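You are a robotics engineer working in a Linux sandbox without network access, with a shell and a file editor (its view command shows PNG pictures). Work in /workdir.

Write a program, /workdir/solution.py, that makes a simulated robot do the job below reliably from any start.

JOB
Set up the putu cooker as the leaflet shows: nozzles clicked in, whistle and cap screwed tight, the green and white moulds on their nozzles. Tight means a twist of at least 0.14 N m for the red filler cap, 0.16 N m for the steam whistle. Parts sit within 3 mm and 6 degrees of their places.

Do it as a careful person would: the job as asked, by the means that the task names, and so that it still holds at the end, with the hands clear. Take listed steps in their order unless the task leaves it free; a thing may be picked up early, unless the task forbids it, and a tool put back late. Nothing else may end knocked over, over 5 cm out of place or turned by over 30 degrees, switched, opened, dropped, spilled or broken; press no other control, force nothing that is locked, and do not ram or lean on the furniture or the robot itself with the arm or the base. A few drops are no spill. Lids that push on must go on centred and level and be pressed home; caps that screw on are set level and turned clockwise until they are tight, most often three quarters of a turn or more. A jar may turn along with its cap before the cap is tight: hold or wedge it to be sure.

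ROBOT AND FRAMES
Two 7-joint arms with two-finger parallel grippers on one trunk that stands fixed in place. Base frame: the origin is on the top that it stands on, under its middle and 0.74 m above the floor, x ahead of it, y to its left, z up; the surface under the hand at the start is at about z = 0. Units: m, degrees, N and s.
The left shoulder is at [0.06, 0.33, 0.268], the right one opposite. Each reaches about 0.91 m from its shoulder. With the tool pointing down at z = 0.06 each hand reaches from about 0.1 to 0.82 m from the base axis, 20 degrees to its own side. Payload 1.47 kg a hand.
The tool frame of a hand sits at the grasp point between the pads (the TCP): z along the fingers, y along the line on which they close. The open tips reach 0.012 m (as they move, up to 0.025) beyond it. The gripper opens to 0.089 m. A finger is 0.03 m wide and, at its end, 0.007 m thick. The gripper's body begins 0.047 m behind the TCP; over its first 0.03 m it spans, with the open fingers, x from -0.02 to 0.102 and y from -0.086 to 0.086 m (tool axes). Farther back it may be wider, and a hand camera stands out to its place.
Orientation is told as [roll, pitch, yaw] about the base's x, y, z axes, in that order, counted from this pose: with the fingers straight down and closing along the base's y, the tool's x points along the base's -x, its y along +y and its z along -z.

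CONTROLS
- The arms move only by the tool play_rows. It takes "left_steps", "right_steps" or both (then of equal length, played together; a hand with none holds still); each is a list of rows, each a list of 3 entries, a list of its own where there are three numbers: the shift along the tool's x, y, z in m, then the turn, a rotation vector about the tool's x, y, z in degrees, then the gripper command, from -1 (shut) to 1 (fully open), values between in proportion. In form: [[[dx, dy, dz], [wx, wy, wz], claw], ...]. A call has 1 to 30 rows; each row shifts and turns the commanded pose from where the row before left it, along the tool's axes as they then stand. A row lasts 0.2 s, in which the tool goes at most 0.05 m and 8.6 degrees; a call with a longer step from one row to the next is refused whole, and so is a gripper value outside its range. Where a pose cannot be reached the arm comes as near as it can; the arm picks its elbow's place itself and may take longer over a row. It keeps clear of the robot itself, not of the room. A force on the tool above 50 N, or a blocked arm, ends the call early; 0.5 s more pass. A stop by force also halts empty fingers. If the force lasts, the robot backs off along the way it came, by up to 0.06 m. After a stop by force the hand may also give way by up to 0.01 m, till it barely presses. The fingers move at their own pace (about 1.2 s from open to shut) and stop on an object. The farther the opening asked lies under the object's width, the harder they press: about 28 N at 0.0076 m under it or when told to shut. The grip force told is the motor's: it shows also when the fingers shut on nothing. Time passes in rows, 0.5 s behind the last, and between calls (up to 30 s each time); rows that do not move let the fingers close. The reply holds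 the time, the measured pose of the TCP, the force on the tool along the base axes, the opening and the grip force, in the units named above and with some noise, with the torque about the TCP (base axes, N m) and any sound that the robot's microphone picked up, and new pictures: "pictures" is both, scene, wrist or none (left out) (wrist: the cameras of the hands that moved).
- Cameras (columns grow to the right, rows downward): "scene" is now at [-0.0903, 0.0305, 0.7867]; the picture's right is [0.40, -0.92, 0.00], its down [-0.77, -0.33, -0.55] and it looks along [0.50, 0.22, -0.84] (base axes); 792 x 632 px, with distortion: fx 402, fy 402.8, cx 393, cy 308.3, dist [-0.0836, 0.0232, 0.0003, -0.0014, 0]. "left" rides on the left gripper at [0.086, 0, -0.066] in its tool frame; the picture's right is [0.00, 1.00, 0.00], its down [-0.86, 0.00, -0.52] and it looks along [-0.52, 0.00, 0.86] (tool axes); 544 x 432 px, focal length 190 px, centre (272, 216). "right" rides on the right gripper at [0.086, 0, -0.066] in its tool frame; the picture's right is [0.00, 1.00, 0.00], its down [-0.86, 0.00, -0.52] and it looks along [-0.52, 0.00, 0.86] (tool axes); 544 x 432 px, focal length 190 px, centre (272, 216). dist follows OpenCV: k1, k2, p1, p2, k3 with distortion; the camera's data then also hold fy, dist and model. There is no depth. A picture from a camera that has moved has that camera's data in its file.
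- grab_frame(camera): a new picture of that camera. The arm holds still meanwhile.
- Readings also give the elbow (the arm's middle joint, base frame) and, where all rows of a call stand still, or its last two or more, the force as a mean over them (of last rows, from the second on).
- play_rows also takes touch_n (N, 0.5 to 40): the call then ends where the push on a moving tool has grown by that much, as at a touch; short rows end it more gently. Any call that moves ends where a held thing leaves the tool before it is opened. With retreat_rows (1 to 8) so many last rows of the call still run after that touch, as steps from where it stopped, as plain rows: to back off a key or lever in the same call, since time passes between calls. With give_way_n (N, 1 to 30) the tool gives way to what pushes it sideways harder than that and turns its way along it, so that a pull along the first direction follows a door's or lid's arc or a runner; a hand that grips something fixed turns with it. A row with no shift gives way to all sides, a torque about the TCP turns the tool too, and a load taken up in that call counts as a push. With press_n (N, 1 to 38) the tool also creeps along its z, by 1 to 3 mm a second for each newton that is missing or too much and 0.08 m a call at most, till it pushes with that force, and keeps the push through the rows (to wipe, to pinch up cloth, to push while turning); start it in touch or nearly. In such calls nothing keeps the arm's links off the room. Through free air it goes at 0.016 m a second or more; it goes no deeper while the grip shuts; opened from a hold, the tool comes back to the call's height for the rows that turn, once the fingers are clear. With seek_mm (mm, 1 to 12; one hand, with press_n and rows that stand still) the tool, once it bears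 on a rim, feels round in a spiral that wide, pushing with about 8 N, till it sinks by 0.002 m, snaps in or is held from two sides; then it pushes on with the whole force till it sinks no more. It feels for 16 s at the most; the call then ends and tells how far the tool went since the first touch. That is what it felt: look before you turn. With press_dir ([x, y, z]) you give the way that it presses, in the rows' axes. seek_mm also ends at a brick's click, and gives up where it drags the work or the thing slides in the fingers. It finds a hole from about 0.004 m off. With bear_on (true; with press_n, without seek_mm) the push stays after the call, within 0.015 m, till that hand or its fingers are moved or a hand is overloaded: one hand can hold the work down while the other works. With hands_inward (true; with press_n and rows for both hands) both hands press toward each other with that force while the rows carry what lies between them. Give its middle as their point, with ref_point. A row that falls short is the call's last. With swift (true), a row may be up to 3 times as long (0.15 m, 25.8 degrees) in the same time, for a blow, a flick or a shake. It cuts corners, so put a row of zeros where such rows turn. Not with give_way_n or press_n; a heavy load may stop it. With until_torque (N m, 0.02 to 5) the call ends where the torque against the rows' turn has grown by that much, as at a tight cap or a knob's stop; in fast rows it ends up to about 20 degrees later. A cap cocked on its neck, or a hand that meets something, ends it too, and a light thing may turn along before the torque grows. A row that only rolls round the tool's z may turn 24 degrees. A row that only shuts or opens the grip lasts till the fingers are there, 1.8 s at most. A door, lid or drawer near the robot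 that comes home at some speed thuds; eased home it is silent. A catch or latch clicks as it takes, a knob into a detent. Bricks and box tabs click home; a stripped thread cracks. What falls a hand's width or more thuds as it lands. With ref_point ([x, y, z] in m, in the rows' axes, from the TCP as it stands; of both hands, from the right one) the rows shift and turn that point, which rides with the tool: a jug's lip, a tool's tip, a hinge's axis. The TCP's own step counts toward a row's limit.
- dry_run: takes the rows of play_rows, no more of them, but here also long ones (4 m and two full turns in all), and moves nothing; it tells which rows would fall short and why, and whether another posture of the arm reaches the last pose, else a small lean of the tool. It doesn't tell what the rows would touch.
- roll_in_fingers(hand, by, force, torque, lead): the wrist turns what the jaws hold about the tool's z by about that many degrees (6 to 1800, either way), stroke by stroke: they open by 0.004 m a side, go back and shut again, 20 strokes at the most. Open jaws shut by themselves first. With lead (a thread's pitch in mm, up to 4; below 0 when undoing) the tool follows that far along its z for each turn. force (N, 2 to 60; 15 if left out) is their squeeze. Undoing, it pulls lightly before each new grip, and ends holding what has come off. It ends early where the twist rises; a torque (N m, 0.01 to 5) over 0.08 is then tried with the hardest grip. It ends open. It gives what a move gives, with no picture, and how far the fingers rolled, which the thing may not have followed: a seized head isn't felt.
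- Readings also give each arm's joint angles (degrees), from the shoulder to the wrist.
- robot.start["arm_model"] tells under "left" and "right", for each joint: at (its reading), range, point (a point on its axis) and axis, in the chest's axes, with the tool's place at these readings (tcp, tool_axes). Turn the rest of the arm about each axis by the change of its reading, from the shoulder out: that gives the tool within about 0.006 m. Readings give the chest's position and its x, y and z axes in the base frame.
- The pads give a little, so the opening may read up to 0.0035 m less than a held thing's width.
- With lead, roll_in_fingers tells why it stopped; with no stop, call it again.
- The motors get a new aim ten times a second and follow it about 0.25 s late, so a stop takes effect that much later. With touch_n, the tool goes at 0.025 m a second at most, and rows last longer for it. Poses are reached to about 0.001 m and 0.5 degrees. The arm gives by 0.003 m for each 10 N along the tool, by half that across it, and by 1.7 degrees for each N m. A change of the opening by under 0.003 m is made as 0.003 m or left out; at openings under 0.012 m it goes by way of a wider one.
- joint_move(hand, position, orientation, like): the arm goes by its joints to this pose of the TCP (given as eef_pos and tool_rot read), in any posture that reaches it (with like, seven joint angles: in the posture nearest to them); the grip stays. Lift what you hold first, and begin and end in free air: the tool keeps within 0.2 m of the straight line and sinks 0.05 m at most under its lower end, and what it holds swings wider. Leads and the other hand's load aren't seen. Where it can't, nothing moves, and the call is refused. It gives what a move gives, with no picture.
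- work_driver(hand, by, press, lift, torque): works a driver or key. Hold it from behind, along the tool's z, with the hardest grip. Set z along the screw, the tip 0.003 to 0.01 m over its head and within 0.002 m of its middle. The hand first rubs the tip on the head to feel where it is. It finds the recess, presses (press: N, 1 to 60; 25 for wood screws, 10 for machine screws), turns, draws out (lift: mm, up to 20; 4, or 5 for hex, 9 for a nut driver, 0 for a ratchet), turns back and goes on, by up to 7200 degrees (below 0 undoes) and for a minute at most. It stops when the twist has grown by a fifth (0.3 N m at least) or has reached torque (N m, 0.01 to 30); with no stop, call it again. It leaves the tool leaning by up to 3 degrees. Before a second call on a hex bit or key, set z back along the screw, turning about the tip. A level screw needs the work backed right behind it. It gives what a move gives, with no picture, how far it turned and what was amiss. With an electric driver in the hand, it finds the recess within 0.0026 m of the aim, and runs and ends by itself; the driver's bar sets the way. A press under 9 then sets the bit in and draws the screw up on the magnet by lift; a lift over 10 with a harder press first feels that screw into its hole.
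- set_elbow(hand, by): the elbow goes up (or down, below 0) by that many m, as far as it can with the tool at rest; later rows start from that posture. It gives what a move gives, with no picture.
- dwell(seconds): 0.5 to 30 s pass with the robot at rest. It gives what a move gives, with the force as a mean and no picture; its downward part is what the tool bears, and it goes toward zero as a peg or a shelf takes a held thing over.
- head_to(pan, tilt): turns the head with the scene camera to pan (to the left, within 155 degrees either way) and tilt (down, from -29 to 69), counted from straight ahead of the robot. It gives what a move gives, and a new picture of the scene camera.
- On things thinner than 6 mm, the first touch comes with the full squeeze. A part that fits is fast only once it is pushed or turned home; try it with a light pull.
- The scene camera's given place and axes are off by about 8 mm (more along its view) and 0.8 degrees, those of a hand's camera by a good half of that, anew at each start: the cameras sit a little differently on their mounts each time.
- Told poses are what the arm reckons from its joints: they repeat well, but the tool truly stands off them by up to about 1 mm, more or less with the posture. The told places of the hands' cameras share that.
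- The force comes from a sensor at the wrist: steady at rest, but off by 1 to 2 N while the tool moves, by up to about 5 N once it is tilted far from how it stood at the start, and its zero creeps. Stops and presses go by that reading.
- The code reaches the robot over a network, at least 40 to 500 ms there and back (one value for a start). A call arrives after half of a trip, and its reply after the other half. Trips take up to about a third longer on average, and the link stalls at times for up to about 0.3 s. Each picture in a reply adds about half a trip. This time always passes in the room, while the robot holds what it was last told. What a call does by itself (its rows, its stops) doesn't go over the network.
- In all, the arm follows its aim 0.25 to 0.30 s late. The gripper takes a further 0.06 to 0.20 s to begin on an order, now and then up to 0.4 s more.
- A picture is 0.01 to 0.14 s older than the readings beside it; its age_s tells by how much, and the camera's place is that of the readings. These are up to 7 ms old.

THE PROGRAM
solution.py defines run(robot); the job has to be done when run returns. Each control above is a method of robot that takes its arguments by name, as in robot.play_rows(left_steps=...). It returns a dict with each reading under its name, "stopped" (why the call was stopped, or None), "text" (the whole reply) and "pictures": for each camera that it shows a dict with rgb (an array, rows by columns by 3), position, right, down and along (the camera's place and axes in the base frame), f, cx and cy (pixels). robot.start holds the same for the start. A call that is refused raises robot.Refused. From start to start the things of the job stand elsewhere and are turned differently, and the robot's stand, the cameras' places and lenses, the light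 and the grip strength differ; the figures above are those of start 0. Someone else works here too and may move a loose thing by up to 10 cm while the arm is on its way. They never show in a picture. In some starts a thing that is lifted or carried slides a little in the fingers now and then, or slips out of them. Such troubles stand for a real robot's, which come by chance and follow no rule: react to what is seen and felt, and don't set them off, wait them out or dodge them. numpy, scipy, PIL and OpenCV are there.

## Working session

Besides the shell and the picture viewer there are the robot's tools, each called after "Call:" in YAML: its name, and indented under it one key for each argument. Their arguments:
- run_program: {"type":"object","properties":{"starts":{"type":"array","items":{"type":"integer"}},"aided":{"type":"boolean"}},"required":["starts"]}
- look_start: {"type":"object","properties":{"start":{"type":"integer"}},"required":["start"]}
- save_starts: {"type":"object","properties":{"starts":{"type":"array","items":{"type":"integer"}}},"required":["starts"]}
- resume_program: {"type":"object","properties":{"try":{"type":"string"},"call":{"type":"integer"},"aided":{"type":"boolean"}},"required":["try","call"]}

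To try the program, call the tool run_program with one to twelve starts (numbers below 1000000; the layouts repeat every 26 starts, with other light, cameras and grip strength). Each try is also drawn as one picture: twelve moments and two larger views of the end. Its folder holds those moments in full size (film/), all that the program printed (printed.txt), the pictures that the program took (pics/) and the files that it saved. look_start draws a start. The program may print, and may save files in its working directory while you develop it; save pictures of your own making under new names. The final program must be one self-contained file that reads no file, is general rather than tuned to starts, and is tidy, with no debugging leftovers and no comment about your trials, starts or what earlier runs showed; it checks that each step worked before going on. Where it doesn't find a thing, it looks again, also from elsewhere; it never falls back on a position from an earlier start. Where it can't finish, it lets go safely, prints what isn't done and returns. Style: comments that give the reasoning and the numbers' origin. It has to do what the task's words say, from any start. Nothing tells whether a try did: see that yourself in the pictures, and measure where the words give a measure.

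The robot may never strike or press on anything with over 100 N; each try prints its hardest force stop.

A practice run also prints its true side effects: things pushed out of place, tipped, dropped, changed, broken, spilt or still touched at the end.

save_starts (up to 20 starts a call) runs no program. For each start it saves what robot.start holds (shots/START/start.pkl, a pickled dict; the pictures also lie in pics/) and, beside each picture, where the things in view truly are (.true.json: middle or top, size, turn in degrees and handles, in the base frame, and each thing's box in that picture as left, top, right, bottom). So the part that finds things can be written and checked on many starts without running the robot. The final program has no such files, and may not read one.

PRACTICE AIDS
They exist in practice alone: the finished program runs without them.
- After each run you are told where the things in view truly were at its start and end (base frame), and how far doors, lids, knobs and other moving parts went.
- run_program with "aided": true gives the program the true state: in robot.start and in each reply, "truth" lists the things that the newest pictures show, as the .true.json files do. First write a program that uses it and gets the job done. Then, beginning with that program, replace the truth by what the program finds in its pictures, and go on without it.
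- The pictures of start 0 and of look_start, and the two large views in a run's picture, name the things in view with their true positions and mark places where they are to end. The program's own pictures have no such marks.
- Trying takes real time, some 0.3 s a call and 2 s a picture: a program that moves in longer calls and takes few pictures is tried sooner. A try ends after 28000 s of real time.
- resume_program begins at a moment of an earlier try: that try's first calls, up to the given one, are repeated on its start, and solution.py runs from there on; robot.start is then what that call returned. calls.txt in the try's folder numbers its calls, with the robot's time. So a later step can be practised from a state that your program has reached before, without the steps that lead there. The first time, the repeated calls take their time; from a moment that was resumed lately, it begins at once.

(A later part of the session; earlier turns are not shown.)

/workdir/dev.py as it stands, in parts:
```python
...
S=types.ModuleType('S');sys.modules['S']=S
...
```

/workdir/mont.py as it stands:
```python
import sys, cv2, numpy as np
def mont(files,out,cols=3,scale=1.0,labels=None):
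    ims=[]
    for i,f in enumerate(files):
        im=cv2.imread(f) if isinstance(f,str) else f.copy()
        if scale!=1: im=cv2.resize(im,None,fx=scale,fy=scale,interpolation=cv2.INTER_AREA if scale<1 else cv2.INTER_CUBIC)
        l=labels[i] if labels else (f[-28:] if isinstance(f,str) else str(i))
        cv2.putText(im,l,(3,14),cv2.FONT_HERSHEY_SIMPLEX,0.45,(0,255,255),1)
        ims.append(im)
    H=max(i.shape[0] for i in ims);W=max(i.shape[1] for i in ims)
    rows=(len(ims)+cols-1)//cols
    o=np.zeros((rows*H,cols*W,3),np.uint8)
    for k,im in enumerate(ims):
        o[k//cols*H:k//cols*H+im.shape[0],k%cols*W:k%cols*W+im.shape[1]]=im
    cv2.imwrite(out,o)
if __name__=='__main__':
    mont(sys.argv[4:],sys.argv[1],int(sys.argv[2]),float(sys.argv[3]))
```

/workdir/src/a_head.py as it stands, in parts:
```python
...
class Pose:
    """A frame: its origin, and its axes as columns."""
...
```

```bash
cd /workdir && cat src/b_vision.py && cat dev.py && cat lib0.py
```

```text
# ---------------------------------------------------------------- pictures

def sample(image, uv):
    return map_coordinates(image, [uv[..., 1], uv[..., 0]], order=1, mode="nearest")


def ramp(value, low, high):
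    return np.clip((value - low) / (high - low), 0, 1).astype(np.float32)


def fill_hull(mask, uv):
    """Paint the convex hull of these pixel places, to a sixteenth of a pixel."""
    corners = np.round(np.clip(uv, -2000, 3000) * 16).astype(np.int32)
    cv2.fillConvexPoly(mask, cv2.convexHull(corners), 1, shift=4)


def grown(mask, pixels):
    return cv2.dilate(mask, cv2.getStructuringElement(cv2.MORPH_ELLIPSE, (2 * pixels + 1,) * 2))


def white_balanced(rgb):
    """Take out the colour cast: the top and the boiler, which fill most of a picture, are grey."""
    log = np.log(rgb[::4, ::4] + 6).reshape(-1, 3)
    chroma = (log[:, [0, 2]] - log[:, [1]])[log.mean(1) > math.log(55)]
    cast = np.array([.03, -.04])
    for radius in (.2, .12, .08, .06):
        near = chroma[np.linalg.norm(chroma - cast, axis=1) < radius]
        if len(near) > 50:
            cast = np.median(near, axis=0)
    return rgb * np.exp([-cast[0], 0, -cast[1]]).astype(np.float32)


class View:
    """A picture as a pinhole view, with maps (0 to 1) of the colours that matter."""

    def __init__(self, picture, mount=np.zeros(6), tool=None, width=None):
        self.focal = np.array([picture["f"], picture.get("fy", picture["f"])])
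        self.middle = np.array([picture["cx"], picture["cy"]])
        rgb = picture["rgb"]
        if picture.get("dist") is not None:
            lens = np.array([[self.focal[0], 0, self.middle[0]], [0, self.focal[1], self.middle[1]], [0, 0, 1]])
            rgb = cv2.undistort(rgb, lens, np.asarray(picture["dist"], float))
        axes = np.column_stack([picture["right"], picture["down"], picture["along"]])
        self.told = Pose(np.asarray(picture["position"], float), Rotation.from_matrix(axes).as_matrix())
        self.mount(mount)
        self.tool = tool
        self.shape = rgb.shape[:2]
        self.rgb = white_balanced(cv2.GaussianBlur(rgb.astype(np.float32), (0, 0), .7))
        self.grey = self.rgb.mean(2)
        r, g, b = cv2.split(self.rgb)
        # Brass and bamboo lack blue far more than wood does. Brightness counts only up to a
        # middle grey, so that the pale highlights on brass still pass.
        yellow = (g - b - .5 * np.abs(r - g)) / (np.minimum(g, 120) + 10)
        self.brass = ramp(yellow, .16, .30) * ramp((r - g) / (g + 10), -.08, 0)
        self.bamboo = ramp(yellow, .09, .17) * ramp((r - g) / (g + 10), -.05, .03)
        self.red = ramp((r - g - np.abs(g - b)) / (r + 10), .18, .42)
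        self.green = ramp((g - r) / (g + 10), .05, .2) * ramp((g - b) / (g + 10), .15, .3)
        self.wood = ramp((r - b) / (r + 10), .17, .27) * (1 - ramp(yellow, .14, .22)) * (1 - self.red)
        self.hidden = self._gripper_mask(width) if tool else np.zeros(self.shape, np.uint8)

    def mount(self, error):
        """Correct the told pose by a shift and a small turn (rad), both in the camera's axes."""
        self.camera = self.told @ Pose(error[:3], Rotation.from_rotvec(error[3:]).as_matrix())

    def _gripper_mask(self, width):
        mask = np.zeros(self.shape, np.uint8)
        palm = lattice([-.02, .022], [-.086, .086], [-.075, -.045])
        for block in finger_blocks(width) + [palm]:
            fill_hull(mask, self.project(self.tool.apply(block)))
        return grown(mask, 4)

    def colour(self, kind):
        return {"cap": self.red, "mould": self.bamboo}.get(kind, self.brass)

    def project(self, points):
        local = (points - self.camera.p) @ self.camera.R
        return local[..., :2] / np.maximum(local[..., 2:], .005) * self.focal + self.middle

    def on_level(self, uv, z):
        """Where the ray through a pixel meets the level z, or None if it runs too flat."""
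        ray = unit(self.camera.R @ np.append((uv - self.middle) / self.focal, 1))
        return self.camera.p + ray * (z - self.camera.p[2]) / ray[2] if ray[2] < -.25 else None

    def scale(self, point):
        """Pixels to a metre at this point."""
        return self.focal[0] / max((point - self.camera.p) @ self.camera.R[:, 2], .005)

    def inside(self, uv, margin=3):
        return ((uv >= margin) & (uv <= np.array(self.shape[::-1]) - 1 - margin)).all(-1)

    def shows(self, points, hidden=None):
        uv = self.project(points)
        return self.inside(uv) & (sample(self.hidden if hidden is None else hidden, uv) == 0)

    def silhouette(self, part, corner=np.zeros(2), shape=None, zoom=1):
        """The part's mask, in the whole picture or in a window from corner on."""
        mask = np.zeros(shape or self.shape, np.uint8)
        rings = (self.project(part.rings(32)) - corner) * zoom
        for lower, upper in zip(rings, rings[1:]):
            fill_hull(mask, np.vstack([lower, upper]))
        return mask

    def window(self, part, margin):
        """Corner and shape of the box of pixels round a part."""
        uv = np.clip(self.project(part.rings(12)).reshape(-1, 2), -150, np.array(self.shape[::-1]) + 150)
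        corner = np.floor(uv.min(0) - margin).astype(int)
        return corner, tuple((np.ceil(uv.max(0) + margin).astype(int) - corner)[::-1])

    def cover(self, parts, blocks=()):
        """What is hidden, with these parts and convex blocks (by their corners) as well."""
        mask = np.zeros(self.shape, np.uint8)
        for part in parts:
            mask |= self.silhouette(part)
        for block in blocks:
            if ((block - self.camera.p) @ self.camera.R[:, 2]).min() > .01:
                fill_hull(mask, self.project(block))
        return grown(mask, 2) | self.hidden

    def rectified(self, image, xs, ys, z):
        """The image as seen on a grid of the level z (rows along x), and where it is known."""
        points = lattice(xs, ys, [z]).reshape(len(xs), len(ys), 3)
        return sample(image, self.project(points)), self.shows(points)


def cut(image, corner, shape, outside):
    """A window of an image that may reach over its border."""
    shift = np.array([[1., 0, -corner[0]], [0, 1., -corner[1]]])
    return cv2.warpAffine(image, shift, shape[::-1], flags=cv2.INTER_NEAREST, borderValue=outside)


# ---------------------------------------------------------------- outlines

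@dataclass
class Edges:
    """Points of a model, and the lines in a view on which they were seen."""
    view: View
    points: np.ndarray
    seen: np.ndarray
    normal: np.ndarray

    def misfit(self, motion=None):
        points = self.points if motion is None else motion.apply(self.points)
        return ((self.view.project(points) - self.seen) * self.normal).sum(1)


def across(view, points, tangents):
    """Pixel places of points on a curve, and the curve's unit normals in the picture."""
    uv = view.project(points)
    along = unit(view.project(points + 1e-4 * tangents) - uv)
    return uv, along[:, ::-1] * [1, -1]


def outline(part, view):
    """Points on the part's outline, their pixel places and their outward normals."""
    eye = part.pose.inverse().apply(view.camera.p)
    step = max(.0012, 2 / view.scale(part.centre))
    points, tangents = [], []
    for radius, height in part.profile:
        ring = circle(radius, height, max(10, int(6.3 * radius / step)))
        points.append(ring)
        tangents.append(np.cross(UP, ring) / radius)
    for (r0, h0), (r1, h1) in zip(part.profile, part.profile[1:]):
        if h1 - h0 < .003:
            continue
        # A cone's two limbs lie where its tangent plane passes through the eye.
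        cosine = (r0 - (r0 - r1) / (h1 - h0) * (eye[2] - h0)) / (math.hypot(*eye[:2]) + 1e-9)
        for side in (-1, 1) if abs(cosine) < 1 else ():
            a = math.atan2(eye[1], eye[0]) + side * math.acos(cosine)
            ends = np.array([[r * math.cos(a), r * math.sin(a), h] for r, h in ((r0, h0), (r1, h1))])
            limb = np.linspace(*ends, int((h1 - h0) / step) + 3)[1:-1]
            points.append(limb)
            tangents.append(np.tile(unit(ends[1] - ends[0]), (len(limb), 1)))
    points = part.pose.apply(np.vstack(points))
    uv, normal = across(view, points, np.vstack(tangents) @ part.pose.R.T)
    corner, shape = view.window(part, 5)
    mask = view.silhouette(part, corner, (3 * shape[0], 3 * shape[1]), zoom=3)
    covered = [sample(mask, (uv + k * normal - corner) * 3).astype(int) for k in (-.8, .8, -3, 3)]
    flip = covered[1] > covered[0]
    keep = (covered[0] != covered[1]) & (np.where(flip, covered[2], covered[3]) == 0)
    return points[keep], uv[keep], np.where(flip[:, None], -normal, normal)[keep]


def search_lines(uv, normal, reach):
    """Places along each normal, a quarter pixel apart."""
    return uv[:, None] + np.arange(-reach, reach + .01, .25)[None, :, None] * normal[:, None]


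def peaks(lines, strength, floor):
    """The strongest place on each line, between the samples, and whether it is a clear one."""
    rows, best = np.arange(len(lines)), strength.argmax(1)
    k = np.clip(best, 1, strength.shape[1] - 2)
    before, at, after = strength[rows, k - 1], strength[rows, k], strength[rows, k + 1]
    shift = np.clip(.5 * (before - after) / np.minimum(before - 2 * at + after, -1e-9), -1, 1)
    return lines[rows, k] + shift[:, None] * (lines[:, 1] - lines[:, 0]), (best == k) & (at > floor)


def colour_edges(view, colour, points, uv, normal, reach, hidden):
    """Where the colour ends along each normal; the steepest change in RGB pins the place."""
    keep = view.inside(uv) & (sample(hidden, uv) == 0)
    points, uv, normal = points[keep], uv[keep], normal[keep]
    lines, n = search_lines(uv, normal, reach), normal[:, None]
    drop = sum(sample(colour, lines - k * n) - sample(colour, lines + k * n) for k in (1.5, 2.5)) / 2
    steep = np.sqrt(sum((sample(view.rgb[..., c], lines + .6 * n) - sample(view.rgb[..., c], lines - .6 * n)) ** 2
                        for c in range(3)))
    seen, clear = peaks(lines, ramp(drop, .25, .8) * steep, 2)
    clear &= sample(hidden, seen + 2 * normal) == 0
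    return Edges(view, points[clear], seen[clear], normal[clear])


def level_circle(view, centre, radius, axes=np.eye(3)):
    """Points of a circle, their pixel places and their outward normals."""
    ring = circle(radius, 0, 32)
    points = centre + ring @ axes.T
    uv, normal = across(view, points, np.cross(UP, ring) / radius @ axes.T)
    return points, uv, normal * np.sign(((uv - view.project(centre)) * normal).sum(1))[:, None]


def rim_edges(view, centre, radius, dark_inside, reach, hidden):
    """Where a level circle on the steel boiler shows as a step in brightness."""
    points, uv, normal = level_circle(view, centre, radius)
    keep = view.inside(uv) & (sample(hidden, uv) == 0)
    points, uv, normal = points[keep], uv[keep], normal[keep]
    lines, n = search_lines(uv, normal, reach), normal[:, None]
    rise = sample(view.grey, lines + .6 * n) - sample(view.grey, lines - .6 * n)
    seen, clear = peaks(lines, rise if dark_inside else np.abs(rise), 5)
    return Edges(view, points[clear], seen[clear], normal[clear])


def top_disc(part, view):
    """The rim of a nozzle's black opening or a mould's dough, if the top faces the camera.

    The normals point inwards, that is, out of the part's colour.
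    """
    if part.kind not in TOP_DISC or unit(view.camera.p - part.top) @ part.axis < .45:
        return None
    if TOP_DISC[part.kind] * view.scale(part.top) < 2.5:
        return None
    points, uv, normal = level_circle(view, part.top, TOP_DISC[part.kind], part.pose.R)
    return points, uv, -normal


def part_edges(part, view, reach, hidden):
    curves = [outline(part, view), top_disc(part, view)]
    return [colour_edges(view, view.colour(part.kind), *curve, reach, hidden) for curve in curves if curve]


def robust_fit(residuals, size, scale):
    return least_squares(residuals, np.zeros(size), loss="cauchy", f_scale=scale, x_scale=1e-3, max_nfev=12).x


def fit_part(part, views, hidden, reaches=(5, 3, 2, 2), axes=np.eye(3), slack=(.02,) * 3 + (30,) * 3):
    """Move a part till its outline lies on the edges in all views.

    slack tells how far it is expected to shift along and turn about the axes;
    0 holds it. A move of that size weighs as much as a misfit of five pixels.
    """
    first, slack = part, np.array(slack, float) * np.repeat([1, math.pi / 180], 3)
    free = np.flatnonzero(slack)
    total = np.zeros(len(free))

    def motion(x):
        full = np.zeros(6)
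        full[free] = x
        R = Rotation.from_rotvec(axes @ full[3:]).as_matrix()
        return Pose(first.centre + axes @ full[:3] - R @ first.centre, R)

    for reach in reaches:
        edges = [e for view, mask in zip(views, hidden) for e in part_edges(part, view, reach, mask)]
        if sum(len(e.points) for e in edges) < 12:
            break
        back = motion(total).inverse()

        def residuals(x):
            step = motion(total + x) @ back
            prior = np.repeat((total + x) / slack[free], 25)
            return np.concatenate([e.misfit(step) for e in edges] + [prior])

        total = total + robust_fit(residuals, len(free), reach / 3)
        part = first.moved(motion(total))
    return part


def agreement(part, view, hidden):
    """The share of the part's outline (and top disc) on which a view shows an edge of its colour.

    None if the view shows too little of it. Edges may lie 1.2 pixels or 0.9 mm off.
    """
    tolerance = max(1.2, .0009 * view.scale(part.centre))
    shown = borne_out = total = 0
    for points, uv, normal in filter(None, (outline(part, view), top_disc(part, view))):
        keep = view.inside(uv) & (sample(hidden, uv) == 0) & (sample(hidden, uv + 3 * normal) == 0)
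        edges = colour_edges(view, view.colour(part.kind), points[keep], uv[keep], normal[keep],
                             tolerance + 1, hidden)
        borne_out += ramp(np.abs(edges.misfit()), tolerance + .5, tolerance - .5).sum()
        shown, total = shown + keep.sum(), total + len(uv)
    return float(borne_out / shown) if shown >= max(12, .35 * total) else None


def support(part, views, hidden):
    """The agreement over the views that show the part, with weight on the worst, and their number."""
    scores = [s for s in (agreement(part, v, h) for v, h in zip(views, hidden)) if s is not None]
    return ((np.mean(scores) + min(scores)) / 2 if scores else 0.), len(scores)


# The tilts in which each part rests on a flat surface or against an edge.
REST_TILTS = {"cap": (0, 28, 60, 90), "whistle": (0, 75, 97, 115), "nozzle": (0, 35, 65, 95, 123),
              "mould": (0, 90)}


def match_part(kind, views, hidden, near, reach, levels):
    """The best match for a part with its middle within reach of near, at one of these heights.

    For each axis the outline is slid over every view at once; the best few are then fitted.
    Returns the part and its support.
    """
    steps = np.arange(-reach, reach + 1e-6, .002)
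    centres = lattice(near[0] + steps, near[1] + steps, levels)
    middle = centres.mean(0)
    maps = []
    for view, mask in zip(views, hidden):
        shifts = view.project(centres) - view.project(middle)
        evidence = (2 * view.colour(kind) - 1) * (mask == 0)
        maps.append((view, evidence.astype(np.float32), shifts, int(min(np.abs(shifts).max(), 120)) + 2))
    ranked = []
    for tilt in REST_TILTS[kind]:
        for azimuth in np.linspace(0, 360, max(1, round(18 * math.sin(math.radians(tilt)))), endpoint=False):
            guess = Part(kind, middle, UP).centred(middle, direction(tilt, azimuth))
            total = np.zeros(len(centres))
            for view, evidence, shifts, pad in maps:
                corner, shape = view.window(guess, 4)
                mask = view.silhouette(guess, corner, shape)
                field = cut(evidence, corner - pad, (shape[0] + 2 * pad, shape[1] + 2 * pad), 0)
                scores = cv2.matchTemplate(field, mask.astype(np.float32), cv2.TM_CCORR)
                total += sample(scores, shifts + pad) / view.scale(middle) ** 2
            ranked.append((total.max(), guess.centred(centres[total.argmax()], guess.axis)))
    ranked.sort(key=lambda entry: -entry[0])
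    tried = []
    for _, guess in ranked:
        if len(tried) < 3 and all(angle_between(guess.axis, other.axis) > 30 for other in tried):
            tried.append(guess)
    fits = [fit_part(guess, views, hidden) for guess in tried]
    return max(((part, support(part, views, hidden)[0]) for part in fits), key=lambda entry: entry[1])
import pickle,json,glob,types,sys,time,cv2,numpy as np
from mont import mont
np.set_printoptions(precision=4,suppress=True,linewidth=170)
S=types.ModuleType('S');sys.modules['S']=S
exec(compile(''.join(open(f).read() for f in sorted(glob.glob('/workdir/src/*.py'))),'S','exec'),S.__dict__)
from scipy.spatial.transform import Rotation as Rot
def toolpose(d,h): return S.Pose(np.array(d[h+'_eef_pos']),Rot.from_euler('xyz',d[h+'_tool_rot'],degrees=True).as_matrix()@S.TOOL_DOWN)
def start(s): return pickle.load(open(f'/workdir/shots/{s}/start.pkl','rb'))
def truths(s):
    th={}
    for c in ['scene','left','right']:
        for t in json.load(open(f'/workdir/shots/{s}/pics/000_{c}.true.json'))['things']: th[(t['name'],tuple(t['centre']))]=t
    return list(th.values())
def bgr(v): return np.clip(v.rgb[:,:,::-1],0,255).astype(np.uint8).copy()
def overlay(v,parts,at=None,size=200,zoom=3,hid=None):
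    im=cv2.resize(bgr(v),None,fx=zoom,fy=zoom,interpolation=cv2.INTER_CUBIC)
    for p in parts:
        m=v.silhouette(p,np.full(2,-(zoom-1)/2/zoom),im.shape[:2],zoom);cv2.drawContours(im,cv2.findContours(m,0,1)[0],-1,(255,255,0),1)
    m=cv2.resize(v.hidden if hid is None else hid,None,fx=zoom,fy=zoom,interpolation=0);cv2.drawContours(im,cv2.findContours(m,1,1)[0],-1,(255,0,255),1)
    if at is None: return im
    c=(v.project(at)*zoom).astype(int);return S.cut(im,c-size//2,(size,size),0)
import numpy as np, cv2, math, json, pickle
from scipy.spatial.transform import Rotation as Rot
R0=np.diag([-1.,1.,-1.])
def rpy2R(r): return Rot.from_euler('xyz',r,degrees=True).as_matrix()@R0
def R2rpy(R): return Rot.from_matrix(R@R0.T).as_euler('xyz',degrees=True)
class Arm:
    def __init__(s,robot,hand):
        s.r=robot;s.h=hand;s.take(robot.start);s.g=s.w/0.0445-1
    def take(s,d):
        s.d=d;s.p=np.array(d[s.h+'_eef_pos']);s.R=rpy2R(d[s.h+'_tool_rot']);s.w=d[s.h+'_gripper_width'];s.F=np.array(d[s.h+'_ft_force']);s.q=np.array(d[s.h+'_joint angles'])
    def play(s,rows,**k):
        d=s.r.play_rows(**{s.h+'_steps':rows},**k);s.take(d);s.g=rows[-1][2];return d
    def rows(s,p,R,g=None,v=0.04,w=8.):
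        g=s.g if g is None else g
        g=float(np.clip(g,-1,1))
        p=np.array(p,float);rv=Rot.from_matrix(s.R.T@R).as_rotvec()
        n=max(1,int(math.ceil(max(np.linalg.norm(p-s.p)/v,np.degrees(np.linalg.norm(rv))/w))))
        out=[];C=s.R.copy()
        for i in range(n):
            out.append([(C.T@(p-s.p)/n).tolist(),np.degrees(rv/n).tolist(),g]);C=C@Rot.from_rotvec(rv/n).as_matrix()
        return out
    def go(s,p,R=None,g=None,v=0.04,w=8.,**k):
        R=s.R if R is None else R
        rows=s.rows(p,R,g,v,w)
        while rows:
            d=s.play(rows[:30],**k);rows=rows[30:]
            if d['stopped']: print('stopped',d['stopped']);break
        return d
    def pic(s):
        return s.r.grab_frame(camera=s.h)['pictures'][s.h]
def rodr(a,t):
    K=np.array([[0,-a[2],a[1]],[a[2],0,-a[0]],[-a[1],a[0],0]])
    return np.eye(3)+math.sin(t)*K+(1-math.cos(t))*K@K
class Kin:
    def __init__(s,start,hand):
        m=start['arm_model'][hand];c=np.array(start['chest position']);A=np.array(start['chest axes']).T
        s.q0=np.array(m['at']);s.lo,s.hi=np.array(m['range']).T
        s.pt=np.array(m['point'])@A.T+c;s.ax=np.array(m['axis'])@A.T;s.ax/=np.linalg.norm(s.ax,axis=1)[:,None]
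        s.tcp=A@np.array(m['tcp'])+c;s.Rt=Rot.from_matrix(A@np.array(m['tool_axes']).T).as_matrix()
    def fk(s,q):
        R=np.eye(3);t=np.zeros(3);P=[];A=[]
        for i in range(7):
            P.append(R@s.pt[i]+t);A.append(R@s.ax[i])
            r=rodr(s.ax[i],math.radians(q[i]-s.q0[i]));t=R@(s.pt[i]-r@s.pt[i])+t;R=R@r
        return R@s.tcp+t,R@s.Rt,np.array(P),np.array(A)
    def ik(s,p,R,q,it=60):
        q=np.array(q,float)
        for _ in range(it):
            t,Rt,P,A=s.fk(q)
            e=np.r_[p-t,0.25*Rot.from_matrix(R@Rt.T).as_rotvec()]
            if np.linalg.norm(e)<2e-4: return q
            J=np.vstack([np.cross(A,t-P).T,0.25*A.T])
            dq=np.degrees(J.T@np.linalg.solve(J@J.T+1e-4*np.eye(6),e))
            q=np.clip(q+dq*min(1,20/np.abs(dq).max()),s.lo+2,s.hi-2)
        return None
def jm(A,K,p,R):
    p=np.array(p)
    best=None
    b=K.pt[0];az=math.degrees(math.atan2(p[1]-b[1],p[0]-b[0]))*K.ax[0][2]
    for j7 in (-120,0,120):
        q=K.ik(p,R,[az,0,0,130,0,50,j7])
        if q is not None and (best is None or abs(q[2])+abs(q[4])<abs(best[2])+abs(best[4])): best=q
    d=A.r.joint_move(hand=A.h,position=p.tolist(),orientation=R2rpy(R).tolist(),like=best.tolist());A.take(d)
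def show(A,tag):
    d=A.d;h=A.h
    extra=[l for l in d['text'].split('\n') if not (l.startswith(('left_','right_','chest','head','time_s')))]
    print(tag,d['time_s'],A.p,d[h+'_tool_rot'],'F',A.F,'T',d[h+'_wrist_torque'],'w',A.w,d[h+'_gripper_force'],'|',d['stopped'],extra)
def truth(A,name,near=None):
    d=A.r.grab_frame(camera=A.h);T=[t for t in d['truth'] if name in t['name']]
    if near is not None: T.sort(key=lambda t:np.linalg.norm(np.array(t['centre'][:2])-near[:2]))
    print('  truth',name,[(t['centre'],t['yaw'],t['tilt'],t['foot_top_z']) for t in T[:1]])
    return np.array(T[0]['centre']) if T else None
def G(w): return w/0.0445-1
def fit(u,v,z=0): return np.array([0.3815,0.1491,0])+Rot.from_euler('z',88.12,degrees=True).apply([u,v,z])
```

```bash
cd /workdir && cat solution.py && cat t1.py && cat geo3.py | head -120 && cat shots/0/pics/000_scene.true.json | head -c 5000; ls runs/*; ls v
```

```text
import numpy as np, cv2, math, json, pickle
from scipy.spatial.transform import Rotation as Rot
R0=np.diag([-1.,1.,-1.])
def rpy2R(r): return Rot.from_euler('xyz',r,degrees=True).as_matrix()@R0
def R2rpy(R): return Rot.from_matrix(R@R0.T).as_euler('xyz',degrees=True)
class Arm:
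    def __init__(s,robot,hand):
        s.r=robot;s.h=hand;s.take(robot.start);s.g=s.w/0.0445-1
    def take(s,d):
        s.d=d;s.p=np.array(d[s.h+'_eef_pos']);s.R=rpy2R(d[s.h+'_tool_rot']);s.w=d[s.h+'_gripper_width'];s.F=np.array(d[s.h+'_ft_force']);s.q=np.array(d[s.h+'_joint angles'])
    def play(s,rows,**k):
        d=s.r.play_rows(**{s.h+'_steps':rows},**k);s.take(d);s.g=rows[-1][2];return d
    def rows(s,p,R,g=None,v=0.04,w=8.):
        g=s.g if g is None else g
        g=float(np.clip(g,-1,1))
        p=np.array(p,float);rv=Rot.from_matrix(s.R.T@R).as_rotvec()
        n=max(1,int(math.ceil(max(np.linalg.norm(p-s.p)/v,np.degrees(np.linalg.norm(rv))/w))))
        out=[];C=s.R.copy()
        for i in range(n):
            out.append([(C.T@(p-s.p)/n).tolist(),np.degrees(rv/n).tolist(),g]);C=C@Rot.from_rotvec(rv/n).as_matrix()
        return out
    def go(s,p,R=None,g=None,v=0.04,w=8.,**k):
        R=s.R if R is None else R
        rows=s.rows(p,R,g,v,w)
        while rows:
            d=s.play(rows[:30],**k);rows=rows[30:]
            if d['stopped']: print('stopped',d['stopped']);break
        return d
    def pic(s):
        return s.r.grab_frame(camera=s.h)['pictures'][s.h]
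def rodr(a,t):
    K=np.array([[0,-a[2],a[1]],[a[2],0,-a[0]],[-a[1],a[0],0]])
    return np.eye(3)+math.sin(t)*K+(1-math.cos(t))*K@K
class Kin:
    def __init__(s,start,hand):
        m=start['arm_model'][hand];c=np.array(start['chest position']);A=np.array(start['chest axes']).T
        s.q0=np.array(m['at']);s.lo,s.hi=np.array(m['range']).T
        s.pt=np.array(m['point'])@A.T+c;s.ax=np.array(m['axis'])@A.T;s.ax/=np.linalg.norm(s.ax,axis=1)[:,None]
        s.tcp=A@np.array(m['tcp'])+c;s.Rt=Rot.from_matrix(A@np.array(m['tool_axes']).T).as_matrix()
    def fk(s,q):
        R=np.eye(3);t=np.zeros(3);P=[];A=[]
        for i in range(7):
            P.append(R@s.pt[i]+t);A.append(R@s.ax[i])
            r=rodr(s.ax[i],math.radians(q[i]-s.q0[i]));t=R@(s.pt[i]-r@s.pt[i])+t;R=R@r
        return R@s.tcp+t,R@s.Rt,np.array(P),np.array(A)
    def ik(s,p,R,q,it=60):
        q=np.array(q,float)
        for _ in range(it):
            t,Rt,P,A=s.fk(q)
            e=np.r_[p-t,0.25*Rot.from_matrix(R@Rt.T).as_rotvec()]
            if np.linalg.norm(e)<2e-4: return q
            J=np.vstack([np.cross(A,t-P).T,0.25*A.T])
            dq=np.degrees(J.T@np.linalg.solve(J@J.T+1e-4*np.eye(6),e))
            q=np.clip(q+dq*min(1,20/np.abs(dq).max()),s.lo+2,s.hi-2)
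        return None
def jm(A,K,p,R):
    p=np.array(p)
    best=None
    b=K.pt[0];az=math.degrees(math.atan2(p[1]-b[1],p[0]-b[0]))*K.ax[0][2]
    for j7 in (-120,0,120):
        q=K.ik(p,R,[az,0,0,130,0,50,j7])
        if q is not None and (best is None or abs(q[2])+abs(q[4])<abs(best[2])+abs(best[4])): best=q
    d=A.r.joint_move(hand=A.h,position=p.tolist(),orientation=R2rpy(R).tolist(),like=best.tolist());A.take(d)
def show(A,tag):
    d=A.d;h=A.h
    extra=[l for l in d['text'].split('\n') if not (l.startswith(('left_','right_','chest','head','time_s')))]
    print(tag,d['time_s'],A.p,d[h+'_tool_rot'],'F',A.F,'T',d[h+'_wrist_torque'],'w',A.w,d[h+'_gripper_force'],'|',d['stopped'],extra)
def truth(A,name,near=None):
    d=A.r.grab_frame(camera=A.h);T=[t for t in d['truth'] if name in t['name']]
    if near is not None: T.sort(key=lambda t:np.linalg.norm(np.array(t['centre'][:2])-near[:2]))
    print('  truth',name,[(t['centre'],t['yaw'],t['tilt'],t['foot_top_z']) for t in T[:1]])
    return np.array(T[0]['centre']) if T else None
def G(w): return w/0.0445-1
def fit(u,v,z=0): return np.array([0.3815,0.1491,0])+Rot.from_euler('z',88.12,degrees=True).apply([u,v,z])
def run(robot):
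    L=Arm(robot,'left');Rr=Arm(robot,'right');KL=Kin(robot.start,'left');KR=Kin(robot.start,'right')
    Rr.go([0.30,-0.35,0.3],rpy2R([0,0,0]))
    R=rpy2R([0,0,-90]);jm(L,KL,[0.4,0.3,0.2],R);p0=L.p.copy();print('jm',L.p,L.d['left_tool_rot'])
    def dw(t):
        L.take(robot.dwell(seconds=0.5));print('   dwell',L.p,L.d['left_tool_rot'])
    dw(1);dw(1)
    for st in ([0,0.04,0],[0,0,0.03],[0.04,0,0],[0.0005,0,0],[0.0005,0,0],[0,0.0005,0],[0,-0.001,0],[0,0,0.0005]):
        L.play([[st,[0,0,0],1]]);print(st,L.p,L.d['left_tool_rot']);dw(1);dw(1)
    L.go([0.4,0.45,0.25],R)
    for x,y in ((0.18,0.33),(0.21,0.33),(0.24,0.33)):
      for yaw in (180,135,90):
        for lean in (0,20):
          Rt=Rot.from_euler('y',lean,degrees=True).as_matrix()@rpy2R([0,0,yaw])
          rows=L.rows([x,y,0.25],Rt,v=1,w=300)
          rows.append([(Rt.T@[0,0,-0.21]).tolist(),[0,0,0],1])
          if yaw==180: rows[0][1]=rows[0][1]
          d=robot.dry_run(left_steps=rows);print(x,yaw,lean,d['text'][:330].replace('\n',' '))
    print(d.keys())
from dev import *
D=pickle.load(open('data/cal0.pkl','rb'))
cal=np.array([0.0014,-0.0025,-0.001,-0.0017,-0.0039,-0.0051])
V=[S.View(d['pic'],cal if d['hand']=='left' else np.zeros(6),S.Pose(d['p'],d['R']),d['w']) for d in D]
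ims=[]
for kind,c,idx in [('nozzle',[.374,.552],[16,18,20]),('whistle',[.162,.557],[22,23]),('nozzle',[.162,.557],[22,23]),('whistle',[.374,.552],[16,18,20]),('cap',[.305,.46],[16,20]),('nozzle',[.212,.463],[22,24]),('whistle',[.212,.463],[22,24]),('mould',[.38,-.069],[28,29,30]),('mould',[.46,-.064],[28,29,30])]:
    t=time.time();vs=[V[i] for i in idx];p,s=S.match_part(kind,vs,[v.hidden for v in vs],np.array(c)+.004,.012,np.arange(.008,.046,.003))
    print(kind,p.centre,round(p.tilt),round(s,2),round(time.time()-t,2))
    ims+=[overlay(v,[p],p.centre,240,3) for v in vs[:2]]
mont(ims,'v/a.png',6,1)
import pickle,cv2,numpy as np
from lib0 import *
from col import chroma
from scipy.optimize import least_squares
from scipy.ndimage import map_coordinates
from mont import mont
from geo1 import proj
np.set_printoptions(precision=4,suppress=True,linewidth=150)
D=pickle.load(open('data/cal0.pkl','rb'))[:28]
g=np.load('data/cal0.npy');cal=g[12:18].copy()
zt=np.array([-0.0,0.52,0.86])
M=np.array([D[0]['pic'][k] for k in('right','down','along')]);up=M@[0,0,1.];cal[:3]-=up*0.0125
print(cal)
def campos(pic,c): return pic['position']+c[:3]@np.array([pic['right'],pic['down'],pic['along']])
for d in D:
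    a,b,w=chroma(d['pic']['rgb']);d['brass']=np.clip((b-0.5*a-0.2)/0.3,0,1)*(a>-0.05);d['red']=np.clip((a-b-0.3)/0.4,0,1)
    d['im']=cv2.GaussianBlur(d['pic']['rgb'].astype(np.float32),(0,0),0.6)
    m=np.zeros(a.shape,np.uint8)
    cv2.fillPoly(m,[np.array([[0,432],[0,380],[85,335],[170,252],[208,252],[208,432]]),np.array([[544,432],[544,380],[459,335],[374,252],[336,252],[336,432]]),np.array([[0,385],[544,385],[544,432],[0,432]])],1);d['hid']=m
def prof(kind,p):
    if kind=='noz': return np.array([[p[0],0],[p[0],p[1]],[p[2],p[1]],[p[2],p[3]],[p[4],p[3]],[p[4],p[5]],[p[6],p[7]]])
    if kind=='wh': return np.array([[p[0],0],[p[0],p[1]],[p[2],p[1]],[p[2],p[3]],[p[4],p[3]],[p[4],p[5]-0.001],[p[4]-0.001,p[5]]])
    if kind=='cap': return np.array([[p[0],0],[p[0],p[1]-0.001],[p[0]-0.001,p[1]]])
    if kind=='stud': return np.array([[p[0],0],[p[0],p[1]-0.001],[p[0]-0.001,p[1]]])
PR={'noz':[.004,.011,.02,.014,.012,.027,.0055,.037],'wh':[.0133,.016,.008,.044,.007,.06],'cap':[.0183,.017],'stud':[.004,.012]}
def ax(t,az): t,az=np.radians([t,az]);return np.array([np.sin(t)*np.cos(az),np.sin(t)*np.sin(az),np.cos(t)])
def frame(a):
    return Rot.align_vectors([a],[[0,0,1]])[0].as_matrix()
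def outline(pr,o,R,d,c):
    C=(campos(d['pic'],c)-o)@R;rho=np.hypot(*C[:2]);pc=np.arctan2(C[1],C[0]);S=[]
    for i,(r,h) in enumerate(pr):
        for ph in np.linspace(0,2*np.pi,max(12,int(r*3000)),endpoint=False): S.append((i,0,ph,0))
        if i+1<len(pr) and pr[i+1,1]-h>0.002:
            nz=(r-pr[i+1,0])/(pr[i+1,1]-h);k=(r-nz*(C[2]-h))/rho
            if abs(k)<1:
                for sg in(1,-1):
                    for f in np.arange(0.001,pr[i+1,1]-h,0.002)/(pr[i+1,1]-h): S.append((i,f,pc+sg*np.arccos(k),1))
    return np.array(S)
def pts(pr,S,o,R,df=0,dp=0):
    i=S[:,0].astype(int);f=(S[:,1]+df*S[:,3])[:,None];rh=pr[i]*(1-f)+pr[np.minimum(i+1,len(pr)-1)]*f;ph=S[:,2]+dp*(1-S[:,3])
    return np.c_[rh[:,0]*np.cos(ph),rh[:,0]*np.sin(ph),rh[:,1]]@R.T+o
def mask(pr,o,R,d,c):
    m=np.zeros((432*3,544*3),np.uint8);t=np.linspace(0,2*np.pi,48)
    U=[proj(d['pic'],np.c_[r*np.cos(t),r*np.sin(t),h+0*t]@R.T+o,c) for r,h in pr]
    for a,b in zip(U,U[1:]): cv2.fillConvexPoly(m,cv2.convexHull(((np.vstack([a,b])*3+1)*16).astype(np.int32)),1,shift=4)
    return m
def measure(kind,pr,o,R,d,c,rng):
    if ((o-d['pic']['position'])@d['pic']['along'])<0.05: return None
    S=outline(pr,o,R,d,c);uv=proj(d['pic'],pts(pr,S,o,R),c);t=proj(d['pic'],pts(pr,S,o,R,1e-3,1e-3),c)-uv
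    n=np.c_[t[:,1],-t[:,0]];n/=np.linalg.norm(n,axis=1)[:,None]+1e-12
    m=mask(pr,o,R,d,c);at=lambda im,q,k=1:map_coordinates(im,[q[...,1]*k+(k-1)/2,q[...,0]*k+(k-1)/2],order=1 if k==1 else 0,mode='nearest')
    a,b=at(m,uv+.8*n,3).astype(int),at(m,uv-.8*n,3).astype(int);n*=np.where(a>b,-1,1)[:,None]
    ok=(a!=b)&(at(m,uv+3*n,3)==0)&(uv>5).all(1)&(uv<[539,427]).all(1)&(at(d['hid'],uv)==0)
    if kind=='stud': ok&=(S[:,0]>0)|(S[:,1]>0.1)
    if ok.sum()<10: return None
    S,uv,n=S[ok],uv[ok],n[ok];s=np.arange(-rng,rng+.01,.1);Q=uv[:,None]+s[None,:,None]*n[:,None];N=n[:,None]
    B=d['red' if kind=='cap' else 'brass'];step=np.clip((at(B,Q-1.5*N)+at(B,Q-2.5*N)-at(B,Q+1.5*N)-at(B,Q+2.5*N))/2,0,1)
    gr=np.sqrt(sum((at(d['im'][...,k],Q+.6*N)-at(d['im'][...,k],Q-.6*N))**2 for k in range(3)))
    e=step**2*np.sqrt(gr);k=e.argmax(1);I=np.arange(len(k));ok=(k>0)&(k<len(s)-1)&(step[I,k]>.4)
    return S[ok],Q[I,k][ok],n[ok]
yw=g[2];st=np.array([g[0],g[1],0])+Rot.from_euler('z',yw).apply([0.072,0.043,0.091])
OB=[('noz',[.405,.365,.01],[0,0,1],range(14,26)),('noz',[.473,.493,.01],[0,0,1],range(14,28)),('noz',[.212,.463,.01],[0,0,1],range(14,26)),('cap',[.305,.46,.01],[0,0,1],range(14,26)),
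 ('wh',np.array([.162,.557,.011])-0.03*ax(96,42),ax(96,42),range(16,26)),('noz',np.array([.374,.552,.026])-0.0185*ax(123,41),ax(123,41),range(16,28)),('stud',st,[0,0,1],range(14))]
OB=[[k,np.array(o,float),frame(np.array(a,float)),v] for k,o,a,v in OB]
if __name__=='__main__':
  for it,rng in enumerate([8,6,4,3,2.5,2,2,2,2]):
    obs=[(j,i,measure(k,prof(k,PR[k]),o,R,D[i],cal,rng)) for j,(k,o,R,v) in enumerate(OB) for i in v];obs=[x for x in obs if x[2] is not None]
    def unpack(p):
        ob=[[k,o+p[5*j:5*j+3],R@Rot.from_rotvec([p[5*j+3]*30,p[5*j+4]*30,0]).as_matrix() if j in(4,5) else R,v] for j,(k,o,R,v) in enumerate(OB)];n=5*len(OB);pr={}
        for k in PR: pr[k]=np.array(PR[k])+p[n:n+len(PR[k])]*(it>2);n+=len(PR[k])
        c=cal.copy();c[:3]+=up*p[-1]*(it>2)
        return ob,pr,c
    def res(p):
        ob,pr,c=unpack(p)
        return np.concatenate([((proj(D[i]['pic'],pts(prof(ob[j][0],pr[ob[j][0]]),S,ob[j][1],ob[j][2]),c)-q)*n).sum(1) for j,i,(S,q,n) in obs]+[p*300])
    r=least_squares(res,np.zeros(5*len(OB)+19),loss='cauchy',f_scale=.5 if it>2 else 1.5,x_scale=1e-3,diff_step=None,max_nfev=8);OB,PR,cal=unpack(r.x)
    print(len(r.fun),np.median(np.abs(r.fun)))
  print(PR,cal)
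  ims=[]
  for j,(k,o,R,v) in enumerate(OB):
    h=prof(k,PR[k])[-1,1];print(k,o,o+R[:,2]*h/2,o+R[:,2]*h,np.degrees(np.arccos(R[2,2])))
    for i in sorted([i for jj,i,x in obs if jj==j and len(x[0])>25],key=lambda i:np.linalg.norm(D[i]['pic']['position']-o))[:4]:
        c=proj(D[i]['pic'],o+R[:,2]*h/2,cal);m=mask(prof(k,PR[k]),o,R,D[i],cal);im=cv2.resize(D[i]['pic']['rgb'][:,:,::-1],None,fx=3,fy=3,interpolation=cv2.INTER_CUBIC)
        cv2.drawContours(im,cv2.findContours(m,0,1)[0],-1,(255,255,0),1);ims.append(cv2.getRectSubPix(im,(260,260),tuple(c*3)))
  mont(ims,'v/a.png',7)
  print(Rot.from_euler('z',-yw).apply(OB[-1][1]-[g[0],g[1],0]))
{"time_s": 0.0, "things": [{"name": "putu boiler", "centre": [0.381, 0.149, 0.052], "size": [0.262, 0.17, 0.103], "yaw": 88.0, "tilt": 0, "foot_top_z": [0.0, 0.103], "box": [365, 248, 491, 361]}, {"name": "bamboo mould of green dough", "centre": [0.38, -0.069, 0.042], "size": [0.036, 0.036, 0.074], "yaw": -86.0, "tilt": 0, "foot_top_z": [0.005, 0.079], "box": [512, 322, 538, 353]}, {"name": "bamboo mould of white dough", "centre": [0.46, -0.064, 0.042], "size": [0.036, 0.036, 0.074], "yaw": -86.0, "tilt": 0, "foot_top_z": [0.005, 0.079], "box": [518, 291, 543, 322]}, {"name": "bamboo mould of white dough", "centre": [0.465, -0.143, 0.042], "size": [0.036, 0.036, 0.074], "yaw": -86.0, "tilt": 0, "foot_top_z": [0.005, 0.079], "box": [553, 302, 580, 332]}, {"name": "bamboo mould of green dough", "centre": [0.386, -0.149, 0.042], "size": [0.036, 0.036, 0.074], "yaw": -86.0, "tilt": 0, "foot_top_z": [0.005, 0.079], "box": [548, 333, 577, 363]}, {"name": "steam nozzle", "centre": [0.405, 0.365, 0.029], "size": [0.04, 0.04, 0.037], "yaw": 83.0, "tilt": 0, "foot_top_z": [0.01, 0.047], "box": [338, 262, 355, 277]}, {"name": "steam nozzle", "centre":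 [0.473, 0.493, 0.029], "size": [0.04, 0.04, 0.037], "yaw": 93.0, "tilt": 0, "foot_top_z": [0.01, 0.047], "box": [306, 227, 322, 241]}, {"name": "steam nozzle", "centre": [0.212, 0.463, 0.029], "size": [0.04, 0.04, 0.037], "yaw": 90.0, "tilt": 0, "foot_top_z": [0.01, 0.047]}, {"name": "steam nozzle", "centre": [0.32, 0.544, 0.029], "size": [0.04, 0.04, 0.037], "yaw": 48.0, "tilt": 0, "foot_top_z": [0.01, 0.047], "box": [255, 266, 273, 280]}, {"name": "red filler cap", "centre": [0.305, 0.46, 0.019], "size": [0.037, 0.037, 0.017], "yaw": -83.0, "tilt": 0, "foot_top_z": [0.01, 0.027], "box": [284, 282, 299, 290]}, {"name": "steam whistle", "centre": [0.195, 0.531, 0.021], "size": [0.027, 0.027, 0.06], "yaw": 69.0, "tilt": 97, "foot_top_z": [0.004, 0.039]}, {"name": "packed snack box", "centre": [0.651, 0.4, 0.229], "size": [0.16, 0.12, 0.055], "yaw": -90.0, "tilt": 0, "foot_top_z": [0.201, 0.256], "box": [327, 102, 414, 167]}, {"name": "nozzle board", "centre": [0.329, 0.47, 0.012], "size": [0.25, 0.29, 0.024], "yaw": -95.0, "tilt": 0, "foot_top_z": [0.0, 0.024], "box": [226, 226, 369, 326]}, {"name": "packed snack box", "centre": [0.655, 0.596, 0.174], "size": [0.16, 0.12, 0.055], "yaw": -87.0, "tilt": 0, "foot_top_z": [0.146, 0.201], "box": [268, 106, 337, 164]}, {"name": "packed snack box", "centre": [0.661, 0.398, 0.174], "size": [0.16, 0.12, 0.055], "yaw": -92.0, "tilt": 0, "foot_top_z": [0.146, 0.201], "box": [334, 135, 416, 183]}, {"name": "mould tray", "centre": [0.423, -0.106, 0.007], "size": [0.17, 0.17, 0.014], "yaw": -86.0, "tilt": 0, "foot_top_z": [0.0, 0.014], "box": [497, 295, 583, 379]}]}runs/003_start0:
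calls.txt
film
film.png
pics
printed.txt
solution.py

runs/004_start0:
calls.txt
film
film.png
pics
printed.txt
solution.py

runs/005_start0:
cal0.pkl
calls.txt
film
film.png
pics
printed.txt
solution.py

runs/006_start0:
calls.txt
film
film.png
pics
printed.txt
solution.py

runs/007_start0:
calls.txt
film
film.png
pics
printed.txt
solution.py
a.png
b.png
c.png
```

View /workdir/start0/pics/000_scene.png

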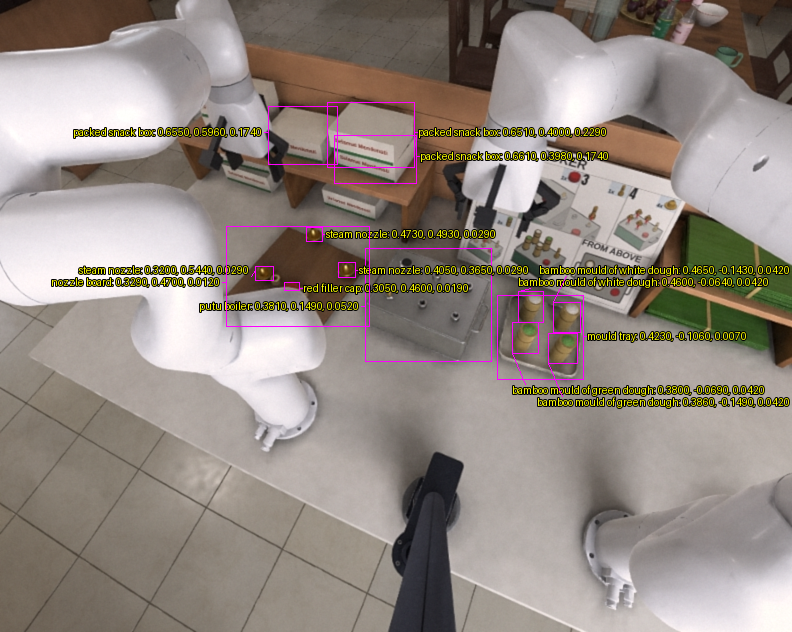

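```bash
cd /workdir && ls runs/003_start0/pics runs/004_start0/pics runs/006_start0/pics | head -80; python3 -c "
from dev import *
D=pickle.load(open('data/cal0.pkl','rb'))
mont([d['pic']['rgb'][:,:,::-1].copy() for d in D[:14]],'v/a.png',4,0.8)
for d in D[:14]: print(d['tag'],d['p'],S.Pose(d['p'],d['R']).rpy().round())
"
```

```text
runs/003_start0/pics:
000_left.json
000_left.png
000_right.json
000_right.png
000_scene.json
000_scene.png
002_right.json
002_right.png
004_right.json
004_right.png
006_right.json
006_right.png
009_right.json
009_right.png
011_right.json
011_right.png
013_right.json
013_right.png
015_right.json
015_right.png
018_right.json
018_right.png
020_right.json
020_right.png
022_scene.json
022_scene.png
024_left.json
024_left.png
026_left.json
026_left.png
028_left.json
028_left.png
031_left.json
031_left.png
033_left.json
033_left.png
035_left.json
035_left.png
038_left.json
038_left.png

runs/004_start0/pics:
000_left.json
000_left.png
000_right.json
000_right.png
000_scene.json
000_scene.png
005_left.json
005_left.png

runs/006_start0/pics:
000_left.json
000_left.png
000_right.json
000_right.png
000_scene.json
000_scene.png
005_left.json
005_left.png
007_left.json
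007_left.png
012_left.json
012_left.png
014_left.json
014_left.png
018_left.json
018_left.png
020_left.json
020_left.png
023_left.json
023_left.png
025_left.json
025_left.png
029_left.json
029_left.png
033_left.json
033_left.png
036_left.json
boiler [0.4008 0.1487 0.1991] [-0.  0. -0.]
boiler [0.3402 0.1488 0.1355] [-0. -0. -0.]
boiler [0.3808 0.1289 0.2   ] [  0.  -0. -90.]
boiler [0.3808 0.1898 0.1353] [ -0.  -0. -90.]
boiler [0.3805 0.1486 0.2005] [ -0.   0. 180.]
boiler [0.4417 0.149  0.1348] [   0.   -0. -180.]
boiler [0.3804 0.1691 0.2005] [ 0. -0. 90.]
boiler [0.3818 0.1085 0.1351] [ 0. -0. 90.]
boiler [0.3808 0.1492 0.1703] [ 0.  0. 45.]
boiler [0.3378 0.1064 0.1349] [ 0. -0. 45.]
boiler [0.3805 0.1487 0.1703] [ -0.   0. -45.]
boiler [0.3385 0.1914 0.1345] [  0.  -0. -45.]
boiler [0.3809 0.1487 0.1699] [   0.    0. -135.]
boiler [0.4244 0.1909 0.1357] [   0.   -0. -135.]
```

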